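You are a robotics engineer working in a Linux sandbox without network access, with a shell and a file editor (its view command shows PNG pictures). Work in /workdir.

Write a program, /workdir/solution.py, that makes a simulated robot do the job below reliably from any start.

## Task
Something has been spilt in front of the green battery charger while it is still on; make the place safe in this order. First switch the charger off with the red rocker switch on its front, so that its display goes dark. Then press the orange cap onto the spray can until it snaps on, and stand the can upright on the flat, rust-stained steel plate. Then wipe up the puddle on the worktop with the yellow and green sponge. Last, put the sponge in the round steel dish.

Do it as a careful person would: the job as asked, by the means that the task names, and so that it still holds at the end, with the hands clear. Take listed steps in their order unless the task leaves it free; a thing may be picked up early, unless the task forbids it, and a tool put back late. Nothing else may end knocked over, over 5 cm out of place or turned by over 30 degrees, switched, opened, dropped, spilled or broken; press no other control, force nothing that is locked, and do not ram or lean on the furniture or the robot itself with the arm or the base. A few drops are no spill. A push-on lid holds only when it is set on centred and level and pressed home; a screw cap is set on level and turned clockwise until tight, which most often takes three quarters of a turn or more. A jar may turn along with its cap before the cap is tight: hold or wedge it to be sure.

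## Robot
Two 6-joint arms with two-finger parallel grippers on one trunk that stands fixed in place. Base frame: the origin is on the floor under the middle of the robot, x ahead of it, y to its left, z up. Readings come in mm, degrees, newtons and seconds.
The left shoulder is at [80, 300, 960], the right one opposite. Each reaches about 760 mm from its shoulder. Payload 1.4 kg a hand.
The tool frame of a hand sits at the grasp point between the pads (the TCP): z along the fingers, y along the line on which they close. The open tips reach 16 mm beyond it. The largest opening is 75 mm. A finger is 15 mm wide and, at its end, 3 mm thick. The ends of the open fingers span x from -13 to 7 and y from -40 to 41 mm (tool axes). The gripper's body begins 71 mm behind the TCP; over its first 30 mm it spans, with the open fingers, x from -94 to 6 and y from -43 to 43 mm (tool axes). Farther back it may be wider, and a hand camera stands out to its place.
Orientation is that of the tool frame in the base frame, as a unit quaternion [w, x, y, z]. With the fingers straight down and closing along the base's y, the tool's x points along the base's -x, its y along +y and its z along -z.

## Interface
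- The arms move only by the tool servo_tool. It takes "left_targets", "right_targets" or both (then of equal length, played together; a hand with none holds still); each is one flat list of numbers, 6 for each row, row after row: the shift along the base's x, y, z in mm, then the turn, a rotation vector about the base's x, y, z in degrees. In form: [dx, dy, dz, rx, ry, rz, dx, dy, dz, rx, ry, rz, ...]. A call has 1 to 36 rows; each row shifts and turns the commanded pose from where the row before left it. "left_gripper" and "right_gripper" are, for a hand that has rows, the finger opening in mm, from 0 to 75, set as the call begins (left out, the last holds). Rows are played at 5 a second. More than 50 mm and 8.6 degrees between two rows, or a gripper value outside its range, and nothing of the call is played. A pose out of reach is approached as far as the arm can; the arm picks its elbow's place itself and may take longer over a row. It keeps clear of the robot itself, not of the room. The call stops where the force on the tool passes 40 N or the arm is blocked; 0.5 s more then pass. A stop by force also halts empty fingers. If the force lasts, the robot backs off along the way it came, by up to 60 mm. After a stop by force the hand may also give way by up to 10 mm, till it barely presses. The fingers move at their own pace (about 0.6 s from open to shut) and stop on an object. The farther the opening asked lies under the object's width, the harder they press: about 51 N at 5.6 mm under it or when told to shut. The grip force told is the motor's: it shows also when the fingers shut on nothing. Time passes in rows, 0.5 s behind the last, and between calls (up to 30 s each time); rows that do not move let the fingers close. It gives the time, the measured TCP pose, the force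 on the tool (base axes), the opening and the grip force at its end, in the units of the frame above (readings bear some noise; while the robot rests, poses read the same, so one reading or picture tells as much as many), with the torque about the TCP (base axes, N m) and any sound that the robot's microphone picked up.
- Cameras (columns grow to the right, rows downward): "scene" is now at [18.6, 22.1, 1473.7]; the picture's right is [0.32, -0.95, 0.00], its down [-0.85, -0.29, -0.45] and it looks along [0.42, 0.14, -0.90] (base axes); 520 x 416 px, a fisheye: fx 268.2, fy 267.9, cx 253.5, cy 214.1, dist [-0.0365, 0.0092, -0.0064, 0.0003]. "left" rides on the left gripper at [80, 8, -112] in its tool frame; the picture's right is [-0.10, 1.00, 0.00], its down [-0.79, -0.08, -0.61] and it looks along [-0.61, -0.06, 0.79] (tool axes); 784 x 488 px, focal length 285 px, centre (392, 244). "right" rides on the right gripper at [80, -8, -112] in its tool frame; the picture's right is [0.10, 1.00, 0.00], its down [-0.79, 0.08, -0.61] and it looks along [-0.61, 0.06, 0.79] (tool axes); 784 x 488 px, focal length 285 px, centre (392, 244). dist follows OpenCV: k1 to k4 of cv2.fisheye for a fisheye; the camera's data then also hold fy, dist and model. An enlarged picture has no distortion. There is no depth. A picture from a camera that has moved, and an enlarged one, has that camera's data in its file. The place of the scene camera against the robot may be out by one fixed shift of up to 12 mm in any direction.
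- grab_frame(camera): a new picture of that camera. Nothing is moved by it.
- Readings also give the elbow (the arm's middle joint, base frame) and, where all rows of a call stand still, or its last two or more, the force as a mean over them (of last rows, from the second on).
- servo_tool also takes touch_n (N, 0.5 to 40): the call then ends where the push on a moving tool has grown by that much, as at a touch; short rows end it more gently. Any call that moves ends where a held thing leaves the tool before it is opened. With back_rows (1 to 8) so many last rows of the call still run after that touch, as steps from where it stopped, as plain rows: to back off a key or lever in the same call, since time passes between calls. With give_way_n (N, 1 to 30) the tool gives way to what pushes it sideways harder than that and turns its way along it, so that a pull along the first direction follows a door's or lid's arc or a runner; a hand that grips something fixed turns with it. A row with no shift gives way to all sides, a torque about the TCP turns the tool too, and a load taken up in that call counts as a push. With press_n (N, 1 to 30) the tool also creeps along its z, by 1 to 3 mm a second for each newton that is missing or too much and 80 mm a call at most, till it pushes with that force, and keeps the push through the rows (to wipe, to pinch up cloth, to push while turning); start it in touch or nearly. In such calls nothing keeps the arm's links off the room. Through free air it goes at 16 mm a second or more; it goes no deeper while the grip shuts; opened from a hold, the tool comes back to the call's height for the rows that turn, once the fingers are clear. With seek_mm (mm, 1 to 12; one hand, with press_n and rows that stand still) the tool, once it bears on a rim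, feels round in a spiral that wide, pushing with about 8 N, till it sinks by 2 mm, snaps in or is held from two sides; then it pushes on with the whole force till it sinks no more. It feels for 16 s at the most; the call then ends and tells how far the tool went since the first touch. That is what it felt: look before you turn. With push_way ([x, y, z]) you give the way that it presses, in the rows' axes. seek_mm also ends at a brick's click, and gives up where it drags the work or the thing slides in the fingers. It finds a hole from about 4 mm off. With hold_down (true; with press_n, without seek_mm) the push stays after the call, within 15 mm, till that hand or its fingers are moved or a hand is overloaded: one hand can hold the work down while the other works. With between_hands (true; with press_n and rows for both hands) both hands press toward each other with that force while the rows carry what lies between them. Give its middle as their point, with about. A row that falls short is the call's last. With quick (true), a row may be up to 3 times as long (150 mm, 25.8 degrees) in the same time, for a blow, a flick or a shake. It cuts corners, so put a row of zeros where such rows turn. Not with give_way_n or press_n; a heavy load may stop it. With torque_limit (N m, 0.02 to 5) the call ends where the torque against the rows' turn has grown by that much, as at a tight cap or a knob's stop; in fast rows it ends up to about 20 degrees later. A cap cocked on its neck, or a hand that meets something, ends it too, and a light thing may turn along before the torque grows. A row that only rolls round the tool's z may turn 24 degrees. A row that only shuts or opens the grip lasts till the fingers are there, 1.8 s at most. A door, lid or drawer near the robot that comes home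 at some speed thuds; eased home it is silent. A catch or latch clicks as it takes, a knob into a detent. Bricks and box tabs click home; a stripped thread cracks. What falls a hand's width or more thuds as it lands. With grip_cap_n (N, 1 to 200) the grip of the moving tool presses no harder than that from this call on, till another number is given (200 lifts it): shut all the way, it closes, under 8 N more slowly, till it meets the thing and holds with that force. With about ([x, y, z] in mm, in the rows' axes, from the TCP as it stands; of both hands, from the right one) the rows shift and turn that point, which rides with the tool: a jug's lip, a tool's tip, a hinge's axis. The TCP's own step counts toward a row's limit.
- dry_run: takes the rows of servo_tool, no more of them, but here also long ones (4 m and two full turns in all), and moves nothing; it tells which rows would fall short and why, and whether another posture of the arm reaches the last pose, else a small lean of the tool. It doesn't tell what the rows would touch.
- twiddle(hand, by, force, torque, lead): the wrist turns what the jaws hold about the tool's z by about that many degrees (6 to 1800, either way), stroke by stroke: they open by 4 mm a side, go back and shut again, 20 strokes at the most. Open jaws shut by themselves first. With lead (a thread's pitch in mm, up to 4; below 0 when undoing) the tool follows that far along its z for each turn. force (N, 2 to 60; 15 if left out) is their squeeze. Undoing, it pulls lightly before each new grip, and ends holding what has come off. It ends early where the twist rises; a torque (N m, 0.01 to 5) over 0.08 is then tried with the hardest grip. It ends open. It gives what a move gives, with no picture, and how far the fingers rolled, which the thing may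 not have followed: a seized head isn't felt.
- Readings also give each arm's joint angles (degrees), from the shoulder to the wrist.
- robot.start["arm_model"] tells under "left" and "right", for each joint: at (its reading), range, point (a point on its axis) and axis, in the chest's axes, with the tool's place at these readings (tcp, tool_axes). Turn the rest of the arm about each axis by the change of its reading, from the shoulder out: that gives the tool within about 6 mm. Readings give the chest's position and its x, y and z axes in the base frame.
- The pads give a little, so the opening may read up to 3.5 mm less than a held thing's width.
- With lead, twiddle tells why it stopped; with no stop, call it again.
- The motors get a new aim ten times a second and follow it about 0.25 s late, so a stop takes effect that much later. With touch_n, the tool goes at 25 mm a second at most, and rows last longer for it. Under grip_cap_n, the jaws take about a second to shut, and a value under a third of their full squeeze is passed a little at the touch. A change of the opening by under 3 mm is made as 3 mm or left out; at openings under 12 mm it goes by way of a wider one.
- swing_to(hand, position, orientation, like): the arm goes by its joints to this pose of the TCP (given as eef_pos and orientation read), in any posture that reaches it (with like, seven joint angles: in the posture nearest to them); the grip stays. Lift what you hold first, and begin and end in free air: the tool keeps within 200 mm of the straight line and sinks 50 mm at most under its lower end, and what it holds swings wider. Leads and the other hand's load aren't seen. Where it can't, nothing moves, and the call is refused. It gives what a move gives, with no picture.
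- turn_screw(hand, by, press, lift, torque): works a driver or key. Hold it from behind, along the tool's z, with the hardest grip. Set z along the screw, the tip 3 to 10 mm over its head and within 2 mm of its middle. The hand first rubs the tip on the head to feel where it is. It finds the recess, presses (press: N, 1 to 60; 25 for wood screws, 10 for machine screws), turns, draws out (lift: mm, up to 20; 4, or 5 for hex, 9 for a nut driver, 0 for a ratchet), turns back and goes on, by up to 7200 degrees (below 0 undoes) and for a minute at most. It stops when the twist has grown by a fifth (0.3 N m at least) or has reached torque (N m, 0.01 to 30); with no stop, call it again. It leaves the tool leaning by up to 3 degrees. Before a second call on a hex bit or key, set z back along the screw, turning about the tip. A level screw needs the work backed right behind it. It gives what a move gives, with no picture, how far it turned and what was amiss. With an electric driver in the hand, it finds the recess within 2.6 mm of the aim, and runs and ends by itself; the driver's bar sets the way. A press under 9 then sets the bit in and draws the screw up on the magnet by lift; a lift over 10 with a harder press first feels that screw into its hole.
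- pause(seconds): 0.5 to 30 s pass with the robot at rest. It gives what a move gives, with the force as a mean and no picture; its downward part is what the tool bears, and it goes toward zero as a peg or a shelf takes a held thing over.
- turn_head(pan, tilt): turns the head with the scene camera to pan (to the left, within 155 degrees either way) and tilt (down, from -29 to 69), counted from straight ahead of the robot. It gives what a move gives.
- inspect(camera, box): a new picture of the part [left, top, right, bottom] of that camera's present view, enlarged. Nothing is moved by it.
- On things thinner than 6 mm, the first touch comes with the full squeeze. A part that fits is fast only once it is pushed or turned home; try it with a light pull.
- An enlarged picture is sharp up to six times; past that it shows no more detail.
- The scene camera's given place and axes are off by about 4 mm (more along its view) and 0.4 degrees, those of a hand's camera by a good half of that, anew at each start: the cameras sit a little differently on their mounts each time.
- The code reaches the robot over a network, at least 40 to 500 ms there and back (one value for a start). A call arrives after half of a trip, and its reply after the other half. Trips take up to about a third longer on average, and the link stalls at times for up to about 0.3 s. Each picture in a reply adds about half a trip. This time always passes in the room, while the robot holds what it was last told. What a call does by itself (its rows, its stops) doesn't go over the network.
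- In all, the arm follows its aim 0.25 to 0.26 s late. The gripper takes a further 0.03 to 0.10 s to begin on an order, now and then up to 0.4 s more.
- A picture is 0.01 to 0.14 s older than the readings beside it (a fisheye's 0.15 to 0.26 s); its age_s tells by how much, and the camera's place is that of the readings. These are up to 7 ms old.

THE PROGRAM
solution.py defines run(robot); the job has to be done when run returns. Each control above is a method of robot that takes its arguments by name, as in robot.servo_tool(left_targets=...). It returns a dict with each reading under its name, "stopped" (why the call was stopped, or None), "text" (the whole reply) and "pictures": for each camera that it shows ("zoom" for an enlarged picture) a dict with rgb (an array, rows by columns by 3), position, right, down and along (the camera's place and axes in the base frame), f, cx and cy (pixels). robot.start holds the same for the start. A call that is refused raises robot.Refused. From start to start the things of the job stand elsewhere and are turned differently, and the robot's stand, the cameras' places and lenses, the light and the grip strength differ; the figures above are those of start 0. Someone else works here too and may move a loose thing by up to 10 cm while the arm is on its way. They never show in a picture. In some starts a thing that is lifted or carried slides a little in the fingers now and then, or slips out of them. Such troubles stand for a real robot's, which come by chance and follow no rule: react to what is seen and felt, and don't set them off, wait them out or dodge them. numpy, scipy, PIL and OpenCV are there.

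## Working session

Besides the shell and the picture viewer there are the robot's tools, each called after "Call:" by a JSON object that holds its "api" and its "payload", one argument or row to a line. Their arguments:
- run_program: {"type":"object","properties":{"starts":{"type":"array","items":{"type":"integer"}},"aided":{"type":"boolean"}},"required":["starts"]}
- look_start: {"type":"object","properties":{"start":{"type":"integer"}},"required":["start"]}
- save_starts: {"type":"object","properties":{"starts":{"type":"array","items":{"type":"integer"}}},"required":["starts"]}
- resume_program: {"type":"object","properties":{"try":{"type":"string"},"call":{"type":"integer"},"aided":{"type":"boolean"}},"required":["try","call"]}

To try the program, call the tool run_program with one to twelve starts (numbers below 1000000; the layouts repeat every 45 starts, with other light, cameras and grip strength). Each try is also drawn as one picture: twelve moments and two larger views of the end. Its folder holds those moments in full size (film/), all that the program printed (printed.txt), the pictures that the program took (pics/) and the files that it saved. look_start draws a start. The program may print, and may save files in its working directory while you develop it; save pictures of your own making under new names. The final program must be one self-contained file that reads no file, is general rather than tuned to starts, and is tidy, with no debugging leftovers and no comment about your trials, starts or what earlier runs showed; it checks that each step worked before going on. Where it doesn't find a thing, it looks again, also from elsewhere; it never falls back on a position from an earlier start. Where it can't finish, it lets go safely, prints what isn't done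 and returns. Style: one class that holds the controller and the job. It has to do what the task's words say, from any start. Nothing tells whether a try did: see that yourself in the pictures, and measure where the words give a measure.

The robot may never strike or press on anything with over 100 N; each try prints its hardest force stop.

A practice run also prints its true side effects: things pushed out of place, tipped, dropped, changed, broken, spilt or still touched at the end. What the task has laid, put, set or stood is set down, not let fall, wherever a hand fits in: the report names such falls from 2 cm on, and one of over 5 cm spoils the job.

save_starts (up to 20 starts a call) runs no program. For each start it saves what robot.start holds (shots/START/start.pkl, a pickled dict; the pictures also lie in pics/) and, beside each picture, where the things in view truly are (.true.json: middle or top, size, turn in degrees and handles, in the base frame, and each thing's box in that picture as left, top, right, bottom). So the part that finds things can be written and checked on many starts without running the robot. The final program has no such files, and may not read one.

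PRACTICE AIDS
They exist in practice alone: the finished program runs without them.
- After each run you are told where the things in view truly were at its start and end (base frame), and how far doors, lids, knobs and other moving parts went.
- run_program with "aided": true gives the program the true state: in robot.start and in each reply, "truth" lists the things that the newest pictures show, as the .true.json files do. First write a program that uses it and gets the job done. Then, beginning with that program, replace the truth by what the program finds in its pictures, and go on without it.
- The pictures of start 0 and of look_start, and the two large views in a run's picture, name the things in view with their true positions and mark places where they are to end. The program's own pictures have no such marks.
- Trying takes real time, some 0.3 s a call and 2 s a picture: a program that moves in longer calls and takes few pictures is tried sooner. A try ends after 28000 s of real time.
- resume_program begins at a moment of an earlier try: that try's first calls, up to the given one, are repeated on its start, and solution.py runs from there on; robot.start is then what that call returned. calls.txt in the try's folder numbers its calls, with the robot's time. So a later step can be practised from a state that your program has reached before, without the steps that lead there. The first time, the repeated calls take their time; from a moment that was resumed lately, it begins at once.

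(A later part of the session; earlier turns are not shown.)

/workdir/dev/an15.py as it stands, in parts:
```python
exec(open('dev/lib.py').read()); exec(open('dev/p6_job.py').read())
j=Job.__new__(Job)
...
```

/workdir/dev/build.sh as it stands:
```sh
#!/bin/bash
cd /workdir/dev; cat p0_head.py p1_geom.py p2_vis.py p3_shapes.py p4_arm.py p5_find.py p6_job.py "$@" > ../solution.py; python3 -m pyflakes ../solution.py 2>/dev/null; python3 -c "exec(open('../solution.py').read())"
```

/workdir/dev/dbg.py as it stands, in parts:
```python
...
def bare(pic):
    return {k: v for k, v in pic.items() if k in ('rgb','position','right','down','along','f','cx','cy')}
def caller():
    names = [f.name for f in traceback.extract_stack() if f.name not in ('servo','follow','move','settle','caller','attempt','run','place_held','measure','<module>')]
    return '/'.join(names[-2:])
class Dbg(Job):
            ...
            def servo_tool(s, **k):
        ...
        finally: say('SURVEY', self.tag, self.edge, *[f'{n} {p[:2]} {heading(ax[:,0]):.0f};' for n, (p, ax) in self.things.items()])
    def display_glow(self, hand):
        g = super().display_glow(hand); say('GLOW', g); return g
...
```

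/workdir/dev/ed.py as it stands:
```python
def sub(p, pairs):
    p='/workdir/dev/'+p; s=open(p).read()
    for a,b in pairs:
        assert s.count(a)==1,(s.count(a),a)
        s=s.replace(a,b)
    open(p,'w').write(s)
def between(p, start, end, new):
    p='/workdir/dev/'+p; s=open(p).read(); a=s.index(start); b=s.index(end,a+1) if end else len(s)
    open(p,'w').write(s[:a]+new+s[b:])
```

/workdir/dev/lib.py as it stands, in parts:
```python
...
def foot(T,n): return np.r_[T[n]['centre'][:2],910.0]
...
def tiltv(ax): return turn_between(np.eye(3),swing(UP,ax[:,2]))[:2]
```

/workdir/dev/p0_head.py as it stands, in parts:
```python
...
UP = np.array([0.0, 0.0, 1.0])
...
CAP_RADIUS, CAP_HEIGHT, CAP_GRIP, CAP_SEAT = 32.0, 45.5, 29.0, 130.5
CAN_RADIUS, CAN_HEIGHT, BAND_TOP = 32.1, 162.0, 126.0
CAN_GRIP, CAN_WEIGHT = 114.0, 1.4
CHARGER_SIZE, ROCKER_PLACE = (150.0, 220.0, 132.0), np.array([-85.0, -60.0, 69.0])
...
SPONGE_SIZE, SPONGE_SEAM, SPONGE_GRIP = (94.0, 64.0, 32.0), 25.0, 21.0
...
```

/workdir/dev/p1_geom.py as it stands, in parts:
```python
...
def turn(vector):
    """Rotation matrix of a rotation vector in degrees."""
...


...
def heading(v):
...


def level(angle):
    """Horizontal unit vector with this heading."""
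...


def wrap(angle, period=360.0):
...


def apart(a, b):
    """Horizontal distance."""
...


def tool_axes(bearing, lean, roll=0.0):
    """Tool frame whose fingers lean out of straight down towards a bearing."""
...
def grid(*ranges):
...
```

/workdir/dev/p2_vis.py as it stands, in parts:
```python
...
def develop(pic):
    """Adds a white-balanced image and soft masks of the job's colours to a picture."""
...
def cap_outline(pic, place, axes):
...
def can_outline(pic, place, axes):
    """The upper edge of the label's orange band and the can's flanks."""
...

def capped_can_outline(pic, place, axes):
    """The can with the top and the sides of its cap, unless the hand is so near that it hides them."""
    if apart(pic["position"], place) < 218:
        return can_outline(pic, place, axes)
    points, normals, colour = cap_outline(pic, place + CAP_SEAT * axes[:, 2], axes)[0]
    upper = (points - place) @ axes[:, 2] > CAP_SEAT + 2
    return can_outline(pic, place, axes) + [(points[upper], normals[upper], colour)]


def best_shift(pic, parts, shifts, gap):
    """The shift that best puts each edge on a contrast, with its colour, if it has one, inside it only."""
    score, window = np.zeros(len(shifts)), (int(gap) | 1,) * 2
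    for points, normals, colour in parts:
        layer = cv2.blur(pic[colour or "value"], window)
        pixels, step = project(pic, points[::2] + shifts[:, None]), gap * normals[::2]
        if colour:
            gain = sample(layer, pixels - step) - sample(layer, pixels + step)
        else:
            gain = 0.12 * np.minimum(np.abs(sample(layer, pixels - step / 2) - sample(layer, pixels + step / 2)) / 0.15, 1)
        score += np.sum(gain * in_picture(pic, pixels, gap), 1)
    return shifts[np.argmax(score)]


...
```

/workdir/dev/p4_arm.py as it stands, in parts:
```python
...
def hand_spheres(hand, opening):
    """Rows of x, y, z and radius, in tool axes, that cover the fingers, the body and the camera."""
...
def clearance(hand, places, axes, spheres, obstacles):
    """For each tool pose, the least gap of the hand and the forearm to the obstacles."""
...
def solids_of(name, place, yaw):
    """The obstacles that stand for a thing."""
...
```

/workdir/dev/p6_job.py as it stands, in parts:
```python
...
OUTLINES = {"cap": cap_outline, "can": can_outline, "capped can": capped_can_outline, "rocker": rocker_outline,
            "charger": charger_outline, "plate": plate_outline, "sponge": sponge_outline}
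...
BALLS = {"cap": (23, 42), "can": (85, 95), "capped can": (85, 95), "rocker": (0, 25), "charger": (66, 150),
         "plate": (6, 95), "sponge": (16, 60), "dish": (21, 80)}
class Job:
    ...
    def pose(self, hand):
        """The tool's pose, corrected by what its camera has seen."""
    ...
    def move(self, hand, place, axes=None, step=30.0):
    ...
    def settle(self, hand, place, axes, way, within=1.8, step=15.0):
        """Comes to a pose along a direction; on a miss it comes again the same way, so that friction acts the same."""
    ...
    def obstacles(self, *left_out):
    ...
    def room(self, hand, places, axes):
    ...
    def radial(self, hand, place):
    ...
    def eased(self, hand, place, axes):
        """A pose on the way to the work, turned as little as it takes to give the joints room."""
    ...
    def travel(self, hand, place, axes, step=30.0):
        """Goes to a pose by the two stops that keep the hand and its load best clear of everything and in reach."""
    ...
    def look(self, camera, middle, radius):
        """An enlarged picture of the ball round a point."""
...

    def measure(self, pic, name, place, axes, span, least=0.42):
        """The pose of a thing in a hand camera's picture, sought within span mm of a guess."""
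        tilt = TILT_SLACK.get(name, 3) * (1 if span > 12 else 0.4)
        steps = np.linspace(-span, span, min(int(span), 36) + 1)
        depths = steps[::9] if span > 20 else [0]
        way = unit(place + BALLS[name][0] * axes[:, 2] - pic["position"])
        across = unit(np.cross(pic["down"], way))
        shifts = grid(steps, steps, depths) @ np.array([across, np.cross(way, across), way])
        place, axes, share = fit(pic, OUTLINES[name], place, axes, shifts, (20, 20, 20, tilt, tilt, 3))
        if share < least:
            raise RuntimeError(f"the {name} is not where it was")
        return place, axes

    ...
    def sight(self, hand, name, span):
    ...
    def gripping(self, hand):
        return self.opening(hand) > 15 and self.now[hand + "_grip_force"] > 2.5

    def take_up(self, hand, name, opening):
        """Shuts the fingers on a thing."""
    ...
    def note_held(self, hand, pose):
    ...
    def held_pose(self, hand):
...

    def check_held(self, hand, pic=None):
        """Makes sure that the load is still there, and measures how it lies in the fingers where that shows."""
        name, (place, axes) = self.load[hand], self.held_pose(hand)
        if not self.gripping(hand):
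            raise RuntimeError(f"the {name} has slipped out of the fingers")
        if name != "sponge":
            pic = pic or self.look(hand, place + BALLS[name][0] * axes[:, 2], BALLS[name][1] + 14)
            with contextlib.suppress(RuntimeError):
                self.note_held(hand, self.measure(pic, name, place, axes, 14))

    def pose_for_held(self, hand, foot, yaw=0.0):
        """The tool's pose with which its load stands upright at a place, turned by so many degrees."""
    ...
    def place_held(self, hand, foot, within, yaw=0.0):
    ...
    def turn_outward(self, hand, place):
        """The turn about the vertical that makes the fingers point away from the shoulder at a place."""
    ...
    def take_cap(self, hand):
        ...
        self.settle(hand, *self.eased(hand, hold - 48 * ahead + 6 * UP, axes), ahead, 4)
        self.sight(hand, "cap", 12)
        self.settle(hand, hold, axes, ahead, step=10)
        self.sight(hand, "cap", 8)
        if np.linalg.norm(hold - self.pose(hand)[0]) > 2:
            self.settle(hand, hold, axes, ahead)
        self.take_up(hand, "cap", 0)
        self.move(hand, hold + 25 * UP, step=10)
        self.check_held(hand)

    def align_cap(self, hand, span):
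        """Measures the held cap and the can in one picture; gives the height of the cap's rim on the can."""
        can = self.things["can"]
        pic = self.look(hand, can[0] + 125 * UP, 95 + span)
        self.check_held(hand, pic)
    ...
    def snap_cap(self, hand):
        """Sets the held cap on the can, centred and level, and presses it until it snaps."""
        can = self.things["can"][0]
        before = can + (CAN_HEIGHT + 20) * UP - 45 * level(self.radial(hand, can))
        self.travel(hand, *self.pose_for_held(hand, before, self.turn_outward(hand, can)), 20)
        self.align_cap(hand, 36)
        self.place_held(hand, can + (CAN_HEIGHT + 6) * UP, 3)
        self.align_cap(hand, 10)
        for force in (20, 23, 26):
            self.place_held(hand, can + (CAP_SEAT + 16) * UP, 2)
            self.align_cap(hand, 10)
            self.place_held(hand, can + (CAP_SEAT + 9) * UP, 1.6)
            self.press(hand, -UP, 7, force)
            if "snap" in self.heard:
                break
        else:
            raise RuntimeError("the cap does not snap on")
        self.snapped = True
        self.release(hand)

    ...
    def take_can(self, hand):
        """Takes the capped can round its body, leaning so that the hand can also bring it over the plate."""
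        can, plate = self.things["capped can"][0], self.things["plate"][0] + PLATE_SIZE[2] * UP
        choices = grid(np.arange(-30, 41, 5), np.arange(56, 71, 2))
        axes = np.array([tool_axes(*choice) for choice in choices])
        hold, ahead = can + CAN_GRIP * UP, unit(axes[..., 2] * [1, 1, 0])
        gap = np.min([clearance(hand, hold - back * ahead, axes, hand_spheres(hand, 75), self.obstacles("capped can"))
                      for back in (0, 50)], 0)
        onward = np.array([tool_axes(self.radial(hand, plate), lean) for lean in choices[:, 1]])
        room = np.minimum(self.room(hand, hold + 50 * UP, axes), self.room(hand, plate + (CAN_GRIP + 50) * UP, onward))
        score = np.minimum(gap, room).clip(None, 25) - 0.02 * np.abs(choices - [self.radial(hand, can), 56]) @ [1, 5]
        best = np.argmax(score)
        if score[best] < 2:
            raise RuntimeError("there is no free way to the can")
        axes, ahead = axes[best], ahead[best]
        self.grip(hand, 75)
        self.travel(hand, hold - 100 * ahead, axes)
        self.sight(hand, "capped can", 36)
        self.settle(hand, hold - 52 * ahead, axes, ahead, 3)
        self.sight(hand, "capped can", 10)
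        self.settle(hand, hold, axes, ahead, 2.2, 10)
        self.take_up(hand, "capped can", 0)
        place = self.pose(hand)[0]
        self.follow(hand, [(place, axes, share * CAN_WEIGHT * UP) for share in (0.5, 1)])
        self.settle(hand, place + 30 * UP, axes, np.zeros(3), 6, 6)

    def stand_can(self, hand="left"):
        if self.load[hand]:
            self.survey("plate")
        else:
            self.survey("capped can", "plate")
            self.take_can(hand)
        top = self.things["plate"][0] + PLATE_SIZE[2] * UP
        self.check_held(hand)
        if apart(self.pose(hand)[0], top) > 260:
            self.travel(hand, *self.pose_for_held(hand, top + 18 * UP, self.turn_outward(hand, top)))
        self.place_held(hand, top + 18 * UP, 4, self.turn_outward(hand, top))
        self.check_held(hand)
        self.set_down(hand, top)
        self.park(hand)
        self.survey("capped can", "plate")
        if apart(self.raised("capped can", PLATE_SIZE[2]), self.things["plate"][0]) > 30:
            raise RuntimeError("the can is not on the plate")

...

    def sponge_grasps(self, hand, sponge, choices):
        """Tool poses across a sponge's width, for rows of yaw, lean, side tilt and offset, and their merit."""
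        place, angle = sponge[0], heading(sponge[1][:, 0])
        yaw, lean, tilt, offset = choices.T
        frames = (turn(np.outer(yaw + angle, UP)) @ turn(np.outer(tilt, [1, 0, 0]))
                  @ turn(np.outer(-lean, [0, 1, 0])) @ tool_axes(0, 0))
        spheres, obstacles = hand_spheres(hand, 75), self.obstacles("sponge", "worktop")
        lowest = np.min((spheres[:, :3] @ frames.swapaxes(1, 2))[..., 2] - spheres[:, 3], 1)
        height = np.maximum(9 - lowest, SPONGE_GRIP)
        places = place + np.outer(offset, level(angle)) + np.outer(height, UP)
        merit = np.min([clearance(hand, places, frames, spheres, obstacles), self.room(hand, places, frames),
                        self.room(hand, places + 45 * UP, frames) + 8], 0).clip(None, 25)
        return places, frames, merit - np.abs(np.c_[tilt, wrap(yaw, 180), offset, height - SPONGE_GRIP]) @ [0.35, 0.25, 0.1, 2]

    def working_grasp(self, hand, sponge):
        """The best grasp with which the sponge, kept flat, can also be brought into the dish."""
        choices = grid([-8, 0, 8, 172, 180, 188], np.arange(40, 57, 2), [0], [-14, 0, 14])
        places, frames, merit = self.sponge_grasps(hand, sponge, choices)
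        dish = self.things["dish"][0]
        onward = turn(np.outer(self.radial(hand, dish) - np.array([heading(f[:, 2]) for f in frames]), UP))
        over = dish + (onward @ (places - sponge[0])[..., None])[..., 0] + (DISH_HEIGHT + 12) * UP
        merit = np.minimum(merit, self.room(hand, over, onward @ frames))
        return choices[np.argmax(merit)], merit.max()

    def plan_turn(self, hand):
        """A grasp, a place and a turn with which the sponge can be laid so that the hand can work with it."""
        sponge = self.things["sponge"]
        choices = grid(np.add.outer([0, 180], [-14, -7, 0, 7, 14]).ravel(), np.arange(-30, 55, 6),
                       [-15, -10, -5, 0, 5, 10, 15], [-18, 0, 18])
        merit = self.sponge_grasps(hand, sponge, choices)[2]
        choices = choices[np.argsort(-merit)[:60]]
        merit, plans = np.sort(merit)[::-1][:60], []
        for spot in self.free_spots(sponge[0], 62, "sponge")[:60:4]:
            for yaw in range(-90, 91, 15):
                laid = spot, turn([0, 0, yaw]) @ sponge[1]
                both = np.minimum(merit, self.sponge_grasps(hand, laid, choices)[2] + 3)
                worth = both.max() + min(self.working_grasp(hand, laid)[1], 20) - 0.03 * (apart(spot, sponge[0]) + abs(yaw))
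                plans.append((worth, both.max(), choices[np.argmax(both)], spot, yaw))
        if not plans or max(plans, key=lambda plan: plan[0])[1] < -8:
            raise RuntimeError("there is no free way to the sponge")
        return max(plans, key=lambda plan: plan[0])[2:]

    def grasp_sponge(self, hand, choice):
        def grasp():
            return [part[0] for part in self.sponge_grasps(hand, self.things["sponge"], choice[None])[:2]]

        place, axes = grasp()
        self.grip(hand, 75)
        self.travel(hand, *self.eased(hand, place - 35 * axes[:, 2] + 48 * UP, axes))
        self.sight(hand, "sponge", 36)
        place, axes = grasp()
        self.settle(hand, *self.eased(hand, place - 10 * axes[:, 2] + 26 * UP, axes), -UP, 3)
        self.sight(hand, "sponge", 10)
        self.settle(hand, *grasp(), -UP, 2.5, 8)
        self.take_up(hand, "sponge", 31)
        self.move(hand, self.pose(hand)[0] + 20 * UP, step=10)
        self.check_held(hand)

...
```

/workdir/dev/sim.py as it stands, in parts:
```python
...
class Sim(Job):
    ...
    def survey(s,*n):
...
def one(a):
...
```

Call:
{"api": "resume_program", "payload": {
  "try": "028_start12",
  "call": 78
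}}

```text
start 12: the program ran to its end; ended at 124 s after 16 calls; force stops 0; side effects: lubricant can tipped; lubricant can/cap is still touched; sponge was laid on the spill, not wiped over it; picture: runs/029_start12/film.png
truly, at the start (base frame, mm): charger switch middle [669.0, 230.0, 979.0], turned to 12.0 degrees (shut -12.0, open 12.0); brake cleaner can middle [511.0, 286.0, 991.0], turned -48.0 degrees; steel plate middle [570.0, 415.0, 916.0], turned 0.0 degrees; sponge middle [506.0, -172.0, 926.0]; steel parts dish middle [665.0, -269.0, 931.0], turned -77.0 degrees; lid middle [550.0, 190.0, 933.0], turned -90.0 degrees; eighth drawer middle [660.0, -455.0, 757.0], slid to 0.0 (shut 0.0, open 420.0); air chuck middle [775.0, -442.0, 919.0], turned -180.0 degrees; seventh drawer middle [660.0, 99.0, 757.0], slid to 0.0 (shut 0.0, open 420.0); air hose middle [841.0, -275.0, 916.0]
truly, at the end (base frame, mm): charger switch middle [669.0, 230.0, 977.0], turned to -12.0 degrees (shut -12.0, open 12.0); brake cleaner can middle [577.0, 402.0, 955.0], turned -11.0 degrees; steel plate middle [570.0, 415.0, 916.0], turned 0.0 degrees; sponge middle [506.0, -172.0, 926.0]; steel parts dish middle [665.0, -269.0, 931.0], turned -77.0 degrees; lid middle [561.0, 418.0, 1074.0], turned -109.0 degrees; battery charger middle [750.0, 290.0, 997.0], turned -90.0 degrees; black charger lead middle [780.0, 286.0, 915.0]; socket case lid middle [621.0, 684.0, 920.0], turned to -0.0 degrees (shut 180.0, open 0.0); red charger lead middle [767.0, 237.0, 921.0]; nail middle [880.0, 580.0, 998.0], slid to 0.0 (shut 0.0, open 32.0); timber block middle [880.0, 580.0, 948.0], turned -94.0 degrees; sixth drawer middle [660.0, 630.0, 757.0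], slid to 0.0 (shut 0.0, open 420.0); red charger clamp middle [786.0, 104.0, 937.0], turned -163.0 degrees; black charger clamp middle [755.0, 83.0, 919.0], turned 180.0 degrees; charger cord middle [982.0, 434.0, 979.0]
truly, parts that move: charger switch turns from -12 (shut) to 12 (open) degrees: 12 at the start, -12 to 12 on the way, -12 at the end; eighth drawer slides from 0 (shut) to 420 (open) mm: 0 at the start, 0 to 0 on the way, 0 at the end; seventh drawer slides from 0 (shut) to 420 (open) mm: 0 at the start, 0 to 0 on the way, 0 at the end; socket case lid turns from 180 (shut) to 0 (open) degrees: -0 at the start, -0 to -0 on the way, -0 at the end; nail slides from 0 (shut) to 32 (open) mm: 0 at the start, 0 to 0 on the way, 0 at the end; sixth drawer slides from 0 (shut) to 420 (open) mm: 0 at the start, 0 to 0 on the way, 0 at the end
0 115.9 [ 522.8  302.  1074.7] 63.4 54.8 [-5.2, 0.5, -2.6] None None
1 117.0 [ 529.7  318.1 1074.9] 63.4 54.8 [-6.0, -0.3, -3.4] None None
2 118.1 [ 536.5  334.8 1074.9] 63.4 54.9 [-2.9, -1.0, -2.3] None None
3 119.2 [ 544.3  346.7 1075. ] 63.4 55.1 [-6.8, -2.5, -6.0] None None
4 120.3 [ 552.4  353.5 1075.3] 63.4 55.0 [-7.0, -4.2, -4.9] None None
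5 121.4 [ 560.3  384.9 1085.7] 63.4 54.3 [-2.1, -0.1, -0.7] None pop
6 122.5 [ 569.3  404.4 1083.6] 63.4 54.1 [-7.1, -1.6, -3.8] None None
7 123.6 [ 576.6  422.2 1083.4] 63.4 54.4 [-8.5, -3.1, -5.2] None None
```

View /workdir/runs/029_start12/strip.png

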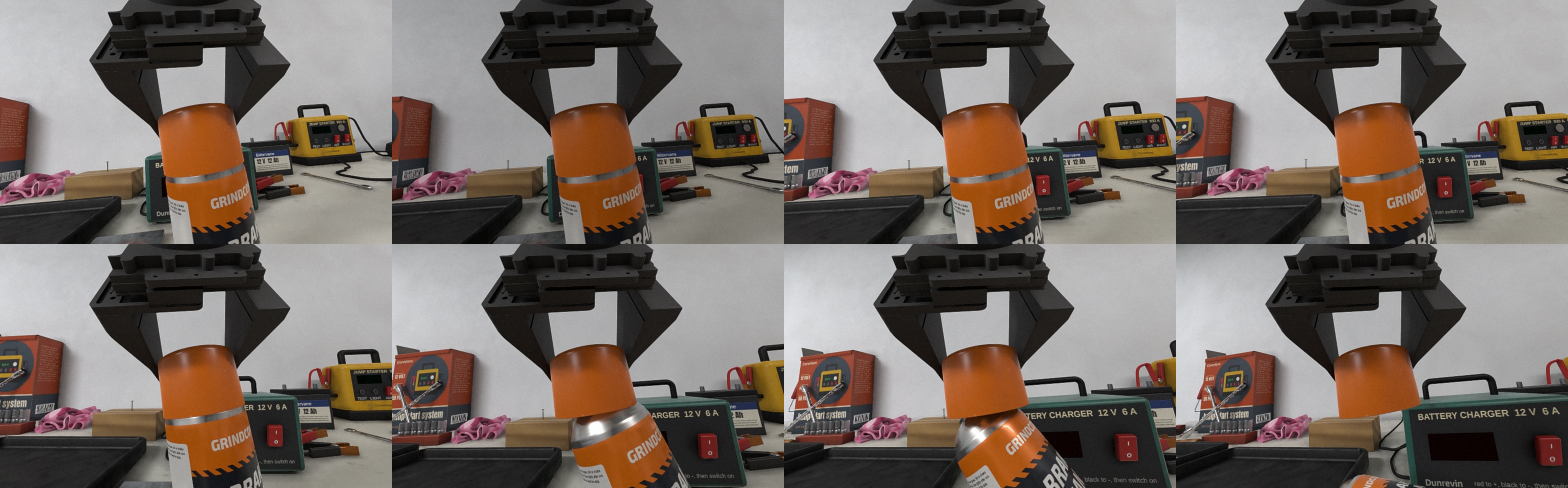

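```bash
cd /workdir; cat > solution.py <<'E'
import numpy as np, cv2, pickle
def run(robot):
    ims=[]; keep=[]
    for k,row in enumerate([[3.5,8.5,0,0,0,1],[0,0,10,0,0,0],[0,0,10,0,0,0],[0,0,8,0,0,0],[7,17,0,0,0,2],[7,17,0,0,0,2],[7,17,0,0,0,2],[0,0,-18,0,0,0]]):
        r=robot.servo_tool(left_targets=row*2)
        print(k,round(r['time'],1),np.round(r['left_eef_pos'],1),r['left_opening'],r['left_grip_force'],r['left_wrist_force'],r['stopped'],r.get('heard'))
        p=robot.grab_frame(camera='left')['pictures']['left']; keep.append((p,r['left_eef_pos'],r['left_orientation']))
        ims.append(cv2.resize(p['rgb'][::-1,::-1,::-1],(392,244)))
    pickle.dump(keep,open('keep.pkl','wb'))
    cv2.imwrite('strip.png',np.vstack([np.hstack(ims[:4]),np.hstack(ims[4:])]))
E
```

```text
(no output)
```

Call:
{"api": "resume_program", "payload": {
  "try": "028_start12",
  "call": 78
}}

```text
start 12: the program ran to its end; ended at 124 s after 16 calls; force stops 0; side effects: lubricant can/cap is still touched; sponge was laid on the spill, not wiped over it; picture: runs/030_start12/film.png
truly, at the start (base frame, mm): charger switch middle [669.0, 230.0, 979.0], turned to 12.0 degrees (shut -12.0, open 12.0); brake cleaner can middle [511.0, 286.0, 991.0], turned -48.0 degrees; steel plate middle [570.0, 415.0, 916.0], turned 0.0 degrees; sponge middle [506.0, -172.0, 926.0]; steel parts dish middle [665.0, -269.0, 931.0], turned -77.0 degrees; lid middle [550.0, 190.0, 933.0], turned -90.0 degrees; eighth drawer middle [660.0, -455.0, 757.0], slid to 0.0 (shut 0.0, open 420.0); air chuck middle [775.0, -442.0, 919.0], turned -180.0 degrees; seventh drawer middle [660.0, 99.0, 757.0], slid to 0.0 (shut 0.0, open 420.0); air hose middle [841.0, -275.0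, 916.0]
truly, at the end (base frame, mm): charger switch middle [669.0, 230.0, 977.0], turned to -12.0 degrees (shut -12.0, open 12.0); brake cleaner can middle [555.0, 401.0, 1004.0], turned -27.0 degrees; steel plate middle [570.0, 415.0, 916.0], turned 0.0 degrees; sponge middle [506.0, -172.0, 926.0]; steel parts dish middle [665.0, -269.0, 931.0], turned -77.0 degrees; lid middle [556.0, 403.0, 1076.0], turned -103.0 degrees; battery charger middle [750.0, 290.0, 997.0], turned -90.0 degrees; black charger lead middle [780.0, 286.0, 915.0]; red charger lead middle [767.0, 237.0, 921.0]; socket case lid middle [621.0, 684.0, 920.0], turned to -0.0 degrees (shut 180.0, open 0.0); nail middle [880.0, 580.0, 998.0], slid to 0.0 (shut 0.0, open 32.0); timber block middle [880.0, 580.0, 948.0], turned -94.0 degrees; red charger clamp middle [786.0, 104.0, 937.0], turned -163.0 degrees; black charger clamp middle [755.0, 83.0, 919.0], turned 180.0 degrees; sixth drawer middle [660.0, 630.0, 757.0], slid to 0.0 (shut 0.0, open 420.0); charger cord middle [982.0, 434.0, 979.0]
truly, parts that move: charger switch turns from -12 (shut) to 12 (open) degrees: 12 at the start, -12 to 12 on the way, -12 at the end; eighth drawer slides from 0 (shut) to 420 (open) mm: 0 at the start, 0 to 0 on the way, 0 at the end; seventh drawer slides from 0 (shut) to 420 (open) mm: 0 at the start, 0 to 0 on the way, 0 at the end; socket case lid turns from 180 (shut) to 0 (open) degrees: -0 at the start, -0 to -0 on the way, -0 at the end; nail slides from 0 (shut) to 32 (open) mm: 0 at the start, 0 to 0 on the way, 0 at the end; sixth drawer slides from 0 (shut) to 420 (open) mm: 0 at the start, 0 to 0 on the way, 0 at the end
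0 115.9 [ 523.4  303.  1073.6] 64.1 54.8 [-3.7, -2.0, -3.2] None None
1 117.0 [ 519.5  303.8 1079.4] 64.1 55.1 [-4.5, -0.5, -6.0] None None
2 118.1 [ 520.7  303.9 1100.3] 64.1 55.5 [-4.7, -0.6, -6.3] None None
3 119.2 [ 520.4  303.8 1117.7] 64.1 55.2 [-5.5, -0.5, -7.9] None None
4 120.3 [ 534.4  338.1 1117.2] 64.1 55.2 [-5.1, -0.1, -7.3] None None
5 121.5 [ 547.9  371.1 1116.9] 64.1 55.0 [-5.4, -0.6, -9.0] None None
6 122.6 [ 562.6  404.4 1114.5] 64.1 54.5 [-7.6, -2.0, -9.4] None None
7 123.9 [ 568.   405.2 1085.8] 64.1 54.5 [-1.0, 0.4, -2.0] None None
```

```bash
cd /workdir; python3 - <<'E'
exec(open('dev/ed.py').read())
sub('p6_job.py',[
('''    def measure(self, pic, name, place, axes, span, least=0.42):
        """The pose of a thing in a hand camera's picture, sought within span mm of a guess."""''',
'''    def measure(self, pic, name, place, axes, span, least=0.42, drop=0):
        """The pose of a thing in a hand camera's picture, sought within span mm of a guess and drop mm below it."""'''),
('''        place, axes, share = fit(pic, OUTLINES[name], place, axes, shifts, (20''',
'''        shifts = np.vstack([shifts - lower * UP for lower in range(0, drop + 1, span)])
        place, axes, share = fit(pic, OUTLINES[name], place, axes, shifts, (20'''),
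('''        if name != "sponge":
            pic = pic or self.look(hand, place + BALLS[name][0] * axes[:, 2], BALLS[name][1] + 14)
            with contextlib.suppress(RuntimeError):
                self.note_held(hand, self.measure(pic, name, place, axes, 14))
''','''        if name != "sponge":
            pic = pic or self.look(hand, place + BALLS[name][0] * axes[:, 2], BALLS[name][1] + 14)
            with contextlib.suppress(RuntimeError):
                self.note_held(hand, self.measure(pic, name, place, axes, 14, drop=56 * (name == "capped can")))
'''),
('''        before = can + (CAN_HEIGHT + 20) * UP - 45 * level(self.radial(hand, can))
        self.travel(hand, *self.pose_for_held(hand, before, self.turn_outward(hand, can)), 20)
        self.align_cap(hand, 36)
        self.place_held(hand, can + (CAN_HEIGHT + 6) * UP, 3)
        self.align_cap(hand, 10)
''','''        over, out = can + (CAN_HEIGHT + 7) * UP, level(self.radial(hand, can))
        self.travel(hand, *self.pose_for_held(hand, over - 100 * out, self.turn_outward(hand, can)), 20)
        self.align_cap(hand, 36)
        self.place_held(hand, over - 45 * out, 5)
        self.align_cap(hand, 10)
        self.place_held(hand, over, 3)
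'''),
('''        self.settle(hand, place + 30 * UP, axes, np.zeros(3), 6, 6)
''','''        self.settle(hand, place + CAN_LIFT * UP, axes, np.zeros(3), 5, 6)

    def carry_can(self, hand, foot):
        """Brings the can's foot to a place in short stages, minding after each how it hangs in the fingers."""
        for _ in range(30):
            self.check_held(hand)
            here = self.held_pose(hand)[0]
            way = (foot - here) * [1, 1, 0]
            if abs(foot[2] - here[2]) > 8:
                goal = here + (foot[2] - here[2]) * UP
            elif np.linalg.norm(way) > 5:
                goal = foot - way * max(1 - 28 / np.linalg.norm(way), 0)
            else:
                return
            self.settle(hand, *self.pose_for_held(hand, goal, np.clip(self.turn_outward(hand, goal), -8, 8)), np.zeros(3), 5, 12)
        raise RuntimeError("the can does not get over the plate")
'''),
('''        self.check_held(hand)
        if apart(self.pose(hand)[0], top) > 260:
            self.travel(hand, *self.pose_for_held(hand, top + 18 * UP, self.turn_outward(hand, top)))
        self.place_held(hand, top + 18 * UP, 4, self.turn_outward(hand, top))
        self.check_held(hand)
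        self.set_down''','''        if apart(self.pose(hand)[0], top) > 260:
            self.travel(hand, *self.pose_for_held(hand, top + CAN_LIFT * UP, self.turn_outward(hand, top)))
        self.carry_can(hand, self.things["plate"][0] + CAN_LIFT * UP)
        self.set_down'''),
# sponge
('''        return places, frames, merit - np.abs(np.c_[tilt, wrap(yaw, 180), offset, height - SPONGE_GRIP]) @ [0.35, 0.25, 0.1, 2]''',
'''        play = clearance(hand, places, frames, spheres, solids_of("sponge", place, angle))
        return places, frames, merit - np.abs(np.c_[tilt, 5.5 - play, offset, height - SPONGE_GRIP]) @ [0.2, 3, 0.1, 2]'''),
('''grid([-8, 0, 8, 172, 180, 188], np.arange''','''grid([-3, 0, 3, 177, 180, 183], np.arange'''),
('''[-14, -7, 0, 7, 14]).ravel()''','''[-10, -5, 0, 5, 10]).ravel()'''),
('''        place, axes = grasp()
        self.settle(hand, *self.eased(hand, place - 10 * axes[:, 2] + 26 * UP, axes), -UP, 3)
        self.sight(hand, "sponge", 10)
        self.settle(hand, *grasp(), -UP, 2.5, 8)
        self.take_up(hand, "sponge", 31)
''','''        for within in (4, 1.8):
            place, axes = grasp()
            self.settle(hand, place + 28 * UP, axes, -UP, within)
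            self.sight(hand, "sponge", 10)
        place, axes = grasp()
        self.move(hand, place, axes, 6)
        if self.pose(hand)[0][2] - place[2] > 6:
            raise RuntimeError("the fingers do not get round the sponge")
        self.take_up(hand, "sponge", 31)
'''),
('self.now[hand + "_grip_force"] > 2.5','self.now[hand + "_grip_force"] > 4'),
])
sub('p0_head.py',[('CAN_GRIP, CAN_WEIGHT = 114.0, 1.4','CAN_GRIP, CAN_LIFT, CAN_WEIGHT = 114.0, 27.0, 1.8')])
between('p2_vis.py','def capped_can_outline','def best_shift','''def capped_can_outline(pic, place, axes):
    """The can with its cap's lower edge, and with the rest of the cap unless the hand is so near that it hides it."""
    parts = can_outline(pic, place, axes)
    points, normals, colour = parts[0]
    parts.append((points + (CAP_SEAT - BAND_TOP) * axes[:, 2], -normals, colour))
    if apart(pic["position"], place) > 218:
        points, normals, colour = cap_outline(pic, place + CAP_SEAT * axes[:, 2], axes)[0]
        upper = (points - place) @ axes[:, 2] > CAP_SEAT + 2
        parts.append((points[upper], normals[upper], colour))
    return parts


''')
E
cat > dev/an18.py <<'E'
exec(open('dev/lib.py').read()); exec(open('dev/p6_job.py').read())
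class J(Job):
    def __init__(s): pass
_fit=fit
def fit(*a):
    global last
    last=_fit(*a); return last
def go(pic,place,axes,span,drop):
    try: J().measure(pic,'capped can',place,axes,span,drop=drop)
    except RuntimeError: pass
    p,a,sh=last; return f'{p+126*a[:,2]-place-126*axes[:,2]} {tiltv(a)-tiltv(axes)} {sh:.2f}'
for f in sorted(glob.glob('runs/028_start*/fit*_cappedcan.pkl')):
    pic,name,place,axes,a,k=pickle.load(open(f,'rb'))
    if a[0]==14 or f.endswith('27_cappedcan.pkl'): print(f[9:],a,go(develop(pic),place,axes,a[0],56*(a[0]==14)))
pic0,name,place,axes,a,k=pickle.load(open('runs/028_start12/fit29_cappedcan.pkl','rb'))
for p,pos,q in pickle.load(open('runs/030_start12/keep.pkl','rb')):
    C0=np.array([pic0[k] for k in('right','down','along')]); C=np.array([p[k] for k in('right','down','along')]); R=C.T@C0
    print(go(develop(p),p['position']+R@(place-pic0['position']),R@axes,14,56))
E
python3 dev/an18.py; grep -h "capped" runs/028_start1[3-5]/log.txt | grep share | cut -c1-110
```

```text
start12/fit27_cappedcan.pkl (36,) [ 4.6  2.2 -1.3] [0.4 0.7] 0.93
start12/fit29_cappedcan.pkl (14,) [ 0.8 -1.1  0.4] [ 0. -0.] 0.80
start12/fit30_cappedcan.pkl (14,) [-5.8 -2.1  7.5] [-0.2 -0. ] 0.34
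start13/fit27_cappedcan.pkl (36,) [ 5.5  3.7 -2.8] [0.4 0.7] 0.94
start13/fit29_cappedcan.pkl (14,) [0.9 1.1 0.5] [-0.2  0. ] 0.77
start13/fit30_cappedcan.pkl (14,) [-0.3 -0.3 -0.8] [-0.1  0.1] 0.77
start14/fit27_cappedcan.pkl (36,) [-5.1 -8.7  3.8] [ 0.1 -0.4] 0.93
start14/fit29_cappedcan.pkl (14,) [ 4.6 -0.4 -0.7] [ 0.4 -0.1] 0.78
start14/fit30_cappedcan.pkl (14,) [ 1.5  0.2 -0.2] [ 0.2 -0.1] 0.83
start15/fit27_cappedcan.pkl (36,) [ 5.7 -0.8 -3.9] [0.1 0.5] 0.88
start15/fit29_cappedcan.pkl (14,) [-0.  -1.9  0.5] [ 0.  -0.1] 0.81
start15/fit30_cappedcan.pkl (14,) [-0.2 -0.2 -0.2] [-0.1 -0. ] 0.80
start16/fit27_cappedcan.pkl (36,) [ 1.2 -4.7 -1.3] [0.  0.6] 0.94
start16/fit29_cappedcan.pkl (14,) [ 1.7 -1.5  0.4] [ 0.1 -0.3] 0.79
start16/fit30_cappedcan.pkl (14,) [ 0.2  0.  -0.4] [-0.  -0.1] 0.73
start17/fit27_cappedcan.pkl (36,) [ 7.7  3.1 -4.1] [-0.1  0.7] 0.85
start17/fit29_cappedcan.pkl (14,) [ 1.1 -2.4  0.5] [-0.1  0.1] 0.78
start17/fit30_cappedcan.pkl (14,) [6.  2.  0.7] [-0.1 -0.1] 0.79
start18/fit27_cappedcan.pkl (36,) [ 6.9 -0.8 -3.4] [-0.2  0.7] 0.91
start18/fit29_cappedcan.pkl (14,) [ 1.1 -1.   0.5] [ 0.3 -0. ] 0.71
start18/fit30_cappedcan.pkl (14,) [-0.  -0.3 -0.1] [-0.1  0.1] 0.76
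start19/fit27_cappedcan.pkl (36,) [ 3.4 -2.6 -2.5] [-0.   0.6] 0.94
start19/fit29_cappedcan.pkl (14,) [ 0.4 -1.3  0.4] [ 0.2 -0.3] 0.79
start19/fit30_cappedcan.pkl (14,) [ 0.  -0.  -0.2] [-0.  -0.2] 0.81
start20/fit27_cappedcan.pkl (36,) [ 8.9  0.7 -4.3] [-0.3  0.7] 0.91
start20/fit29_cappedcan.pkl (14,) [ 0.8 -1.7  0.3] [0.2 0.1] 0.77
start20/fit30_cappedcan.pkl (14,) [0.5 0.1 0. ] [0.  0.2] 0.74
start21/fit27_cappedcan.pkl (36,) [ 5.6  3.3 -3.9] [0.1 0.6] 0.95
start21/fit29_cappedcan.pkl (14,) [-0.1 -0.8  0.5] [-0.2 -0.1] 0.80
start21/fit30_cappedcan.pkl (14,) [ 0.3 -0.4 -0.2] [ 0.1 -0.1] 0.79
start22/fit27_cappedcan.pkl (36,) [ 8.9 -6.1 -3.9] [-0.1  0.5] 0.87
start22/fit29_cappedcan.pkl (14,) [0.1 0.6 0.9] [0.1 0.2] 0.82
start22/fit30_cappedcan.pkl (14,) [ 0.   0.1 -0.2] [-0.   0.1] 0.76
[ -2.1  -2.7 -48.3] [-0.5  0.3] 0.83
[ -3.5  -2.6 -48.3] [-0.6  0.2] 0.82
[ -3.8  -2.8 -48.1] [-0.5  0.2] 0.83
[ -3.4  -2.8 -48.2] [-0.6  0.2] 0.83
[ -2.6  -3.1 -48.4] [-0.4  0.1] 0.79
[ -2.6  -3.1 -48.3] [-0.5  0.1] 0.82
[ -2.2  -3.1 -48.3] [-0.4  0.1] 0.82
[ -2.4  -3.  -47.5] [-0.4  0.1] 0.80
fit27_cappedcan take_can/sight d [5.8 3.7 -2.7] rot [0.5 0.7 -0.4] share 0.92 shift [-10.8 -14.3  5.4] skew [ 
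fit28_cappedcan take_can/sight d [-3.1 1.7 -0.4] rot [-0. 0. 0.1] share 0.96 shift [ -7.7 -16.  5.8] skew [ 1.
fit29_cappedcan stand_can/check_held d [0.8 1.1 0.5] rot [-0.2 0. -0.] share 0.92
fit30_cappedcan stand_can/check_held d [-0.3 -0.3 -0.8] rot [-0.1 0.1 0.1] share 0.92
fit27_cappedcan take_can/sight d [-5. -8.8 3.9] rot [0.1 -0.3 -1.3] share 0.92 shift [ 6.4 10.4 -1.2] skew [-2
fit28_cappedcan take_can/sight d [2.8 3.1 -1.6] rot [-0. -0. -0.1] share 0.94 shift [3.7 7.3 0.4] skew [-2.4 -
fit29_cappedcan stand_can/check_held d [3.2 -0.2 -0.8] rot [0.4 -0.2 -0.1] share 0.90
fit30_cappedcan stand_can/check_held d [0.8 0.1 -0.2] rot [0.3 -0.2 -0.2] share 0.96
fit27_cappedcan take_can/sight d [6. -0.8 -3.8] rot [0.1 0.5 -2.9] share 0.85 shift [ 6.4  4.5 -18.7] skew [ 0
fit28_cappedcan take_can/sight d [-3.3 -0.6 -0.2] rot [-0. 0. -0.] share 0.94 shift [ 9.7  5.1 -18.5] skew [ 0
fit29_cappedcan stand_can/check_held d [-0. -1.9 0.6] rot [0.1 -0.1 -0.] share 0.92
fit30_cappedcan stand_can/check_held d [-0.2 -0.2 -0.2] rot [-0.1 -0. 0.1] share 0.92
```

```bash
cd /workdir; python3 - <<'E'
exec(open('dev/ed.py').read())
sub('dbg.py',[('''    def display_glow(self, hand):''','''    def check_held(self, hand, pic=None):
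        if self.load[hand] == 'sponge':
            place, axes = self.held_pose(hand); Dbg.count += 1
            pickle.dump((bare(self.look(hand, place, 130)), place, axes, self.things, caller()), open(f'held{Dbg.count}.pkl', 'wb'))
        return super().check_held(hand, pic)
    def display_glow(self, hand):''')])
E
dev/build.sh dbg.py; export OMP_NUM_THREADS=1; nproc; time python3 dev/sim.py '[1]'
```

```text
1
(1, 1)  room {} gap {'scrub/travel': 10} 10
(3, 1)  room {} gap {'scrub/travel': 14} 15
(6, 1) ['wipe: there is no free way to the sponge'] room {} gap {} 25
(11, 1) ['wipe: there is no free way to the sponge'] room {} gap {} 20
(18, 1) ['wipe: there is no free way to the sponge'] room {} gap {} 20
(20, 1)  room {} gap {'scrub/travel': 10} 8
(23, 1)  room {} gap {'scrub/travel': 11} 12
(24, 1)  room {} gap {'scrub/travel': 10} 8
(29, 1)  room {} gap {'scrub/travel': 10} 10
(30, 1)  room {} gap {'scrub/travel': 10} 10
(33, 1)  room {} gap {'scrub/travel': 11} 15
(35, 1)  room {'wipe/scrub': 0} gap {} 16
(39, 1)  room {} gap {'scrub/travel': 11} 11
(40, 1)  room {'wipe/scrub': -1} gap {} 11
(41, 1)  room {'wipe/scrub': 2} gap {} 17
(42, 1)  room {} gap {'scrub/travel': 11} 11
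(44, 1)  room {} gap {'scrub/travel': 11} 11
real	4m30.070s
user	8m43.173s
sys	0m0.709s
```

```bash
cd /workdir; cat > dev/an19.py <<'E'
exec(open('dev/sim.py').read().split("def one(a)")[0])
for i in eval(sys.argv[1]):
  for seed in (1,2):
    j=Sim(i,seed); j.survey(); j.puddle=j.wetpts; sp=j.things['sponge']
    if j.working_grasp('right',sp)[1]>=10: continue
    ch=grid(np.add.outer([0,180],np.arange(-14,15,3.5)).ravel(),np.arange(-30,55,6),np.arange(-15,16,2.5),[-27,-18,0,18,27])
    P,F,m=j.sponge_grasps('right',sp,ch); s=hand_spheres('right',75)
    play=clearance('right',P,F,s,solids_of('sponge',sp[0],heading(sp[1][:,0])))
    gap=clearance('right',P,F,s,j.obstacles('sponge','worktop')); r0=j.room('right',P,F); r1=j.room('right',P+45*UP,F); r2=j.room('right',P+28*UP,F)
    b=np.argmax(m)
    print(i,seed,sp[0][:2],round(heading(sp[1][:,0])),ch[b],'merit',round(m[b],1),'play',round(play[b],1),'gap',round(gap[b]),'room',round(r0[b]),round(r2[b]),round(r1[b]),'h',round(P[b,2]-910))
E
python3 dev/an19.py 'range(45)'
```

```text
3 1 [ 540.8 -327.7] -94 [166.  48.   0. -18.] merit 5.2 play 1.2 gap 23 room 38 24 15 h 23
3 2 [ 553.9 -324.4] -94 [166.   54.   -2.5   0. ] merit 3.3 play 0.7 gap 28 room 38 25 15 h 24
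4 1 [ 528.5 -219.6] 97 [-14.  48.   0.   0.] merit 7.7 play 1.2 gap 43 room 38 24 16 h 23
4 2 [ 520.  -216.3] 97 [-10.5  48.    0.   27. ] merit 10.3 play 2.5 gap 54 room 41 28 19 h 23
6 1 [ 587.5 -265.9] 90 [194.   54.   12.5 -27. ] merit -18.9 play -0.8 gap 39 room 34 23 15 h 30
6 2 [ 584.1 -256.1] 90 [169.5 -18.   12.5  27. ] merit -18.1 play 0.1 gap 24 room 37 25 18 h 31
7 1 [ 462.2 -275.6] 92 [180.   -6.    2.5   0. ] merit 13.8 play 4.9 gap 26 room 37 25 17 h 25
7 2 [ 451.7 -275.1] 92 [180.  -6.   0.   0.] merit 15.3 play 5.5 gap 22 room 33 20 12 h 24
11 1 [ 596.3 -270.3] -105 [ -7.  -18.    7.5   0. ] merit -10.7 play 2.4 gap 15 room 22 14 7 h 28
11 2 [ 604.5 -264.4] -105 [ -7. -18.  10.   0.] merit -15.1 play 1.7 gap 18 room 20 16 8 h 30
16 2 [ 589.8 -292.6] -110 [176.5  54.   -2.5   0. ] merit 15.6 play 4.3 gap 27 room 36 25 18 h 24
17 1 [ 543.5 -213.6] 95 [-10.5  48.   -2.5  18. ] merit 7.4 play 2.5 gap 27 room 42 30 20 h 24
17 2 [ 543.  -197.7] 95 [-10.5  48.    0.   27. ] merit 10.3 play 2.5 gap 28 room 37 26 18 h 23
18 1 [ 596.1 -248.7] -96 [-14.  -18.    7.5   0. ] merit -18.1 play 0.6 gap 15 room 23 12 5 h 28
18 2 [ 597.5 -258.3] -96 [-14. -18.  10.   0.] merit -18.5 play -0.1 gap 18 room 25 18 11 h 30
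22 1 [ 591.1 -213.1] 111 [194.   54.    2.5   0. ] merit 2.6 play 0.9 gap 52 room 34 23 16 h 24
22 2 [ 578.6 -198.3] 111 [194.   54.    2.5   0. ] merit 4.0 play 0.9 gap 52 room 36 25 18 h 24
23 1 [ 520.1 -337.5] 90 [190.5  48.    0.  -18. ] merit 11.2 play 2.5 gap 26 room 43 31 23 h 23
23 2 [ 525.8 -327.5] 90 [190.5  48.    0.  -18. ] merit 10.4 play 2.5 gap 26 room 38 25 16 h 23
27 1 [ 682.7 -244.1] 139 [187.   54.    2.5  27. ] merit 7.9 play 3.3 gap 58 room 33 23 16 h 24
27 2 [ 694.9 -236.3] 139 [194.   54.    2.5  27. ] merit 1.6 play 1.3 gap 56 room 33 23 16 h 24
33 1 [ 498.3 -328.7] 95 [180.  36.   0. -27.] merit 8.5 play 5.5 gap 17 room 31 18 9 h 24
33 2 [ 473.6 -326.8] 95 [180.  24.   0. -27.] merit 11.2 play 5.5 gap 20 room 35 22 13 h 24
35 1 [ 545.4 -131.1] 98 [173. -12.  10.   0.] merit -7.1 play 1.7 gap 28 room 35 25 16 h 30
35 2 [ 544. -137.] 98 [173. -12.  10.   0.] merit -6.5 play 1.7 gap 28 room 37 27 18 h 30
41 1 [ 577.6 -181.1] 94 [-14.   54.   -2.5  18. ] merit 3.2 play 0.7 gap 46 room 36 25 17 h 24
41 2 [ 563.2 -199.1] 94 [-10.5  54.   -2.5  18. ] merit 6.5 play 2.1 gap 37 room 35 24 16 h 24
43 1 [ 542.6 -309.6] 98 [187.  48.   0. -18.] merit 14.6 play 3.7 gap 47 room 41 27 18 h 23
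43 2 [ 544.2 -312.4] 98 [187.  48.   0. -18.] merit 14.6 play 3.7 gap 47 room 41 28 18 h 23
```

```bash
cd /workdir; python3 - <<'E'
exec(open('dev/ed.py').read())
between('p6_job.py','    def sponge_grasps','    def working_grasp','''    def sponge_grasps(self, hand, sponge, choices):
        """Tool poses across a sponge's width, for rows of yaw, lean, side tilt and two offsets, and their merit."""
        place, angle = sponge[0], heading(sponge[1][:, 0])
        yaw, lean, tilt, along, across = choices.T
        frames = (turn(np.outer(yaw + angle, UP)) @ turn(np.outer(tilt, [1, 0, 0]))
                  @ turn(np.outer(-lean, [0, 1, 0])) @ tool_axes(0, 0))
        spheres, obstacles = hand_spheres(hand, 75), self.obstacles("sponge", "worktop")
        lowest = np.min((spheres[:, :3] @ frames.swapaxes(1, 2))[..., 2] - spheres[:, 3], 1)
        height = np.maximum(9 - lowest, SPONGE_GRIP)
        places = place + np.c_[along, across, height] @ turn([0, 0, angle]).T
        merit = np.min([clearance(hand, places, frames, spheres, obstacles), self.room(hand, places, frames),
                        self.room(hand, places + 45 * UP, frames) + 8], 0).clip(None, 25)
        body = solids_of("sponge", place, angle)
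        tight = np.maximum(5.5 - clearance(hand, places, frames, spheres, body), 0)
        shallow = np.maximum(np.abs(along) + 25 * np.abs(np.sin(np.radians(yaw))) - 40, 0)
        flaws = np.c_[tilt, wrap(yaw, 180), along, across, tight, shallow, height - SPONGE_GRIP]
        return places, frames, merit - np.abs(flaws) @ [0.2, 0.15, 0.1, 0.1, 3, 3, 2]

''')
sub('p6_job.py',[('np.arange(40, 57, 2), [0], [-14, 0, 14])','np.arange(40, 57, 2), [0], [-14, 0, 14], [0])'),
('''        choices = grid(np.add.outer([0, 180], [-10, -5, 0, 5, 10]).ravel(), np.arange(-30, 55, 6),
                       [-15, -10, -5, 0, 5, 10, 15], [-18, 0, 18])
''','''        choices = grid(np.add.outer([0, 180], np.arange(-30, 31, 6)).ravel(), np.arange(-24, 55, 6),
                       [-8, -4, 0, 4, 8], [-30, -18, 0, 18, 30], np.arange(-9, 10, 3))
''')])
E
cat > dev/an19.py <<'E'
exec(open('dev/sim.py').read().split("def one(a)")[0])
for i in eval(sys.argv[1]):
  for seed in (1,):
    j=Sim(i,seed); j.survey(); j.puddle=j.wetpts; sp=j.things['sponge']
    if j.working_grasp('right',sp)[1]>=10: continue
    t=time.time(); ch,spot,yaw=j.plan_turn('right'); t=time.time()-t
    P,F,m=j.sponge_grasps('right',sp,ch[None]); s=hand_spheres('right',75)
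    play=clearance('right',P,F,s,solids_of('sponge',sp[0],heading(sp[1][:,0])))
    gap=clearance('right',P,F,s,j.obstacles('sponge','worktop')); r0=j.room('right',P,F); r1=j.room('right',P+45*UP,F); r2=j.room('right',P+28*UP,F)
    b=0
    print(i,seed,sp[0][:2],round(heading(sp[1][:,0])),ch,'merit',round(m[b],1),'play',round(play[b],1),'gap',round(gap[b]),'room',round(r0[b]),round(r2[b]),round(r1[b]),'h',round(P[b,2]-910),spot[:2],yaw,round(j.working_grasp('right',(spot,turn([0,0,yaw])@sp[1]))[1]),round(t,1))
E
python3 dev/an19.py 'range(45)'
```

```text
3 1 [ 540.8 -327.7] -94 [168.  54.  -4.   0.   0.] merit 1.9 play 1.7 gap 27 room 36 23 15 h 24 [ 566.8 -387.7] -30 23 7.5
4 1 [ 528.5 -219.6] 97 [-12.  48.   0.  30.   0.] merit 6.6 play 2.0 gap 56 room 42 29 21 h 23 [ 531.5 -219.6] -15 22 7.4
6 1 [ 587.5 -265.9] 90 [204.  54.   4. -30.  -3.] merit -7.5 play -0.3 gap 29 room 39 28 20 h 25 [ 625.5 -250.9] 45 23 7.3
7 1 [ 462.2 -275.6] 92 [0. 0. 0. 0. 0.] merit 11.5 play 5.5 gap 65 room 30 17 9 h 24 [ 476.2 -275.6] 15 23 7.6
11 1 [ 596.3 -270.3] -105 [156.  42.   0. -30.   3.] merit -6.2 play 0.3 gap 21 room 36 24 16 h 23 [ 602.3 -270.3] -45 22 9.6
17 1 [ 543.5 -213.6] 95 [-12.  48.   0.  18.   0.] merit 7.2 play 2.0 gap 24 room 38 26 17 h 23 [ 532.5 -198.6] -15 23 8.2Traceback (most recent call last):
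  File "/workdir/dev/an19.py", line 6, in <module>
    t=time.time(); ch,spot,yaw=j.plan_turn('right'); t=time.time()-t
                               ~~~~~~~~~~~^^^^^^^^^
  File "<string>", line 588, in plan_turn
RuntimeError: there is no free way to the sponge
```

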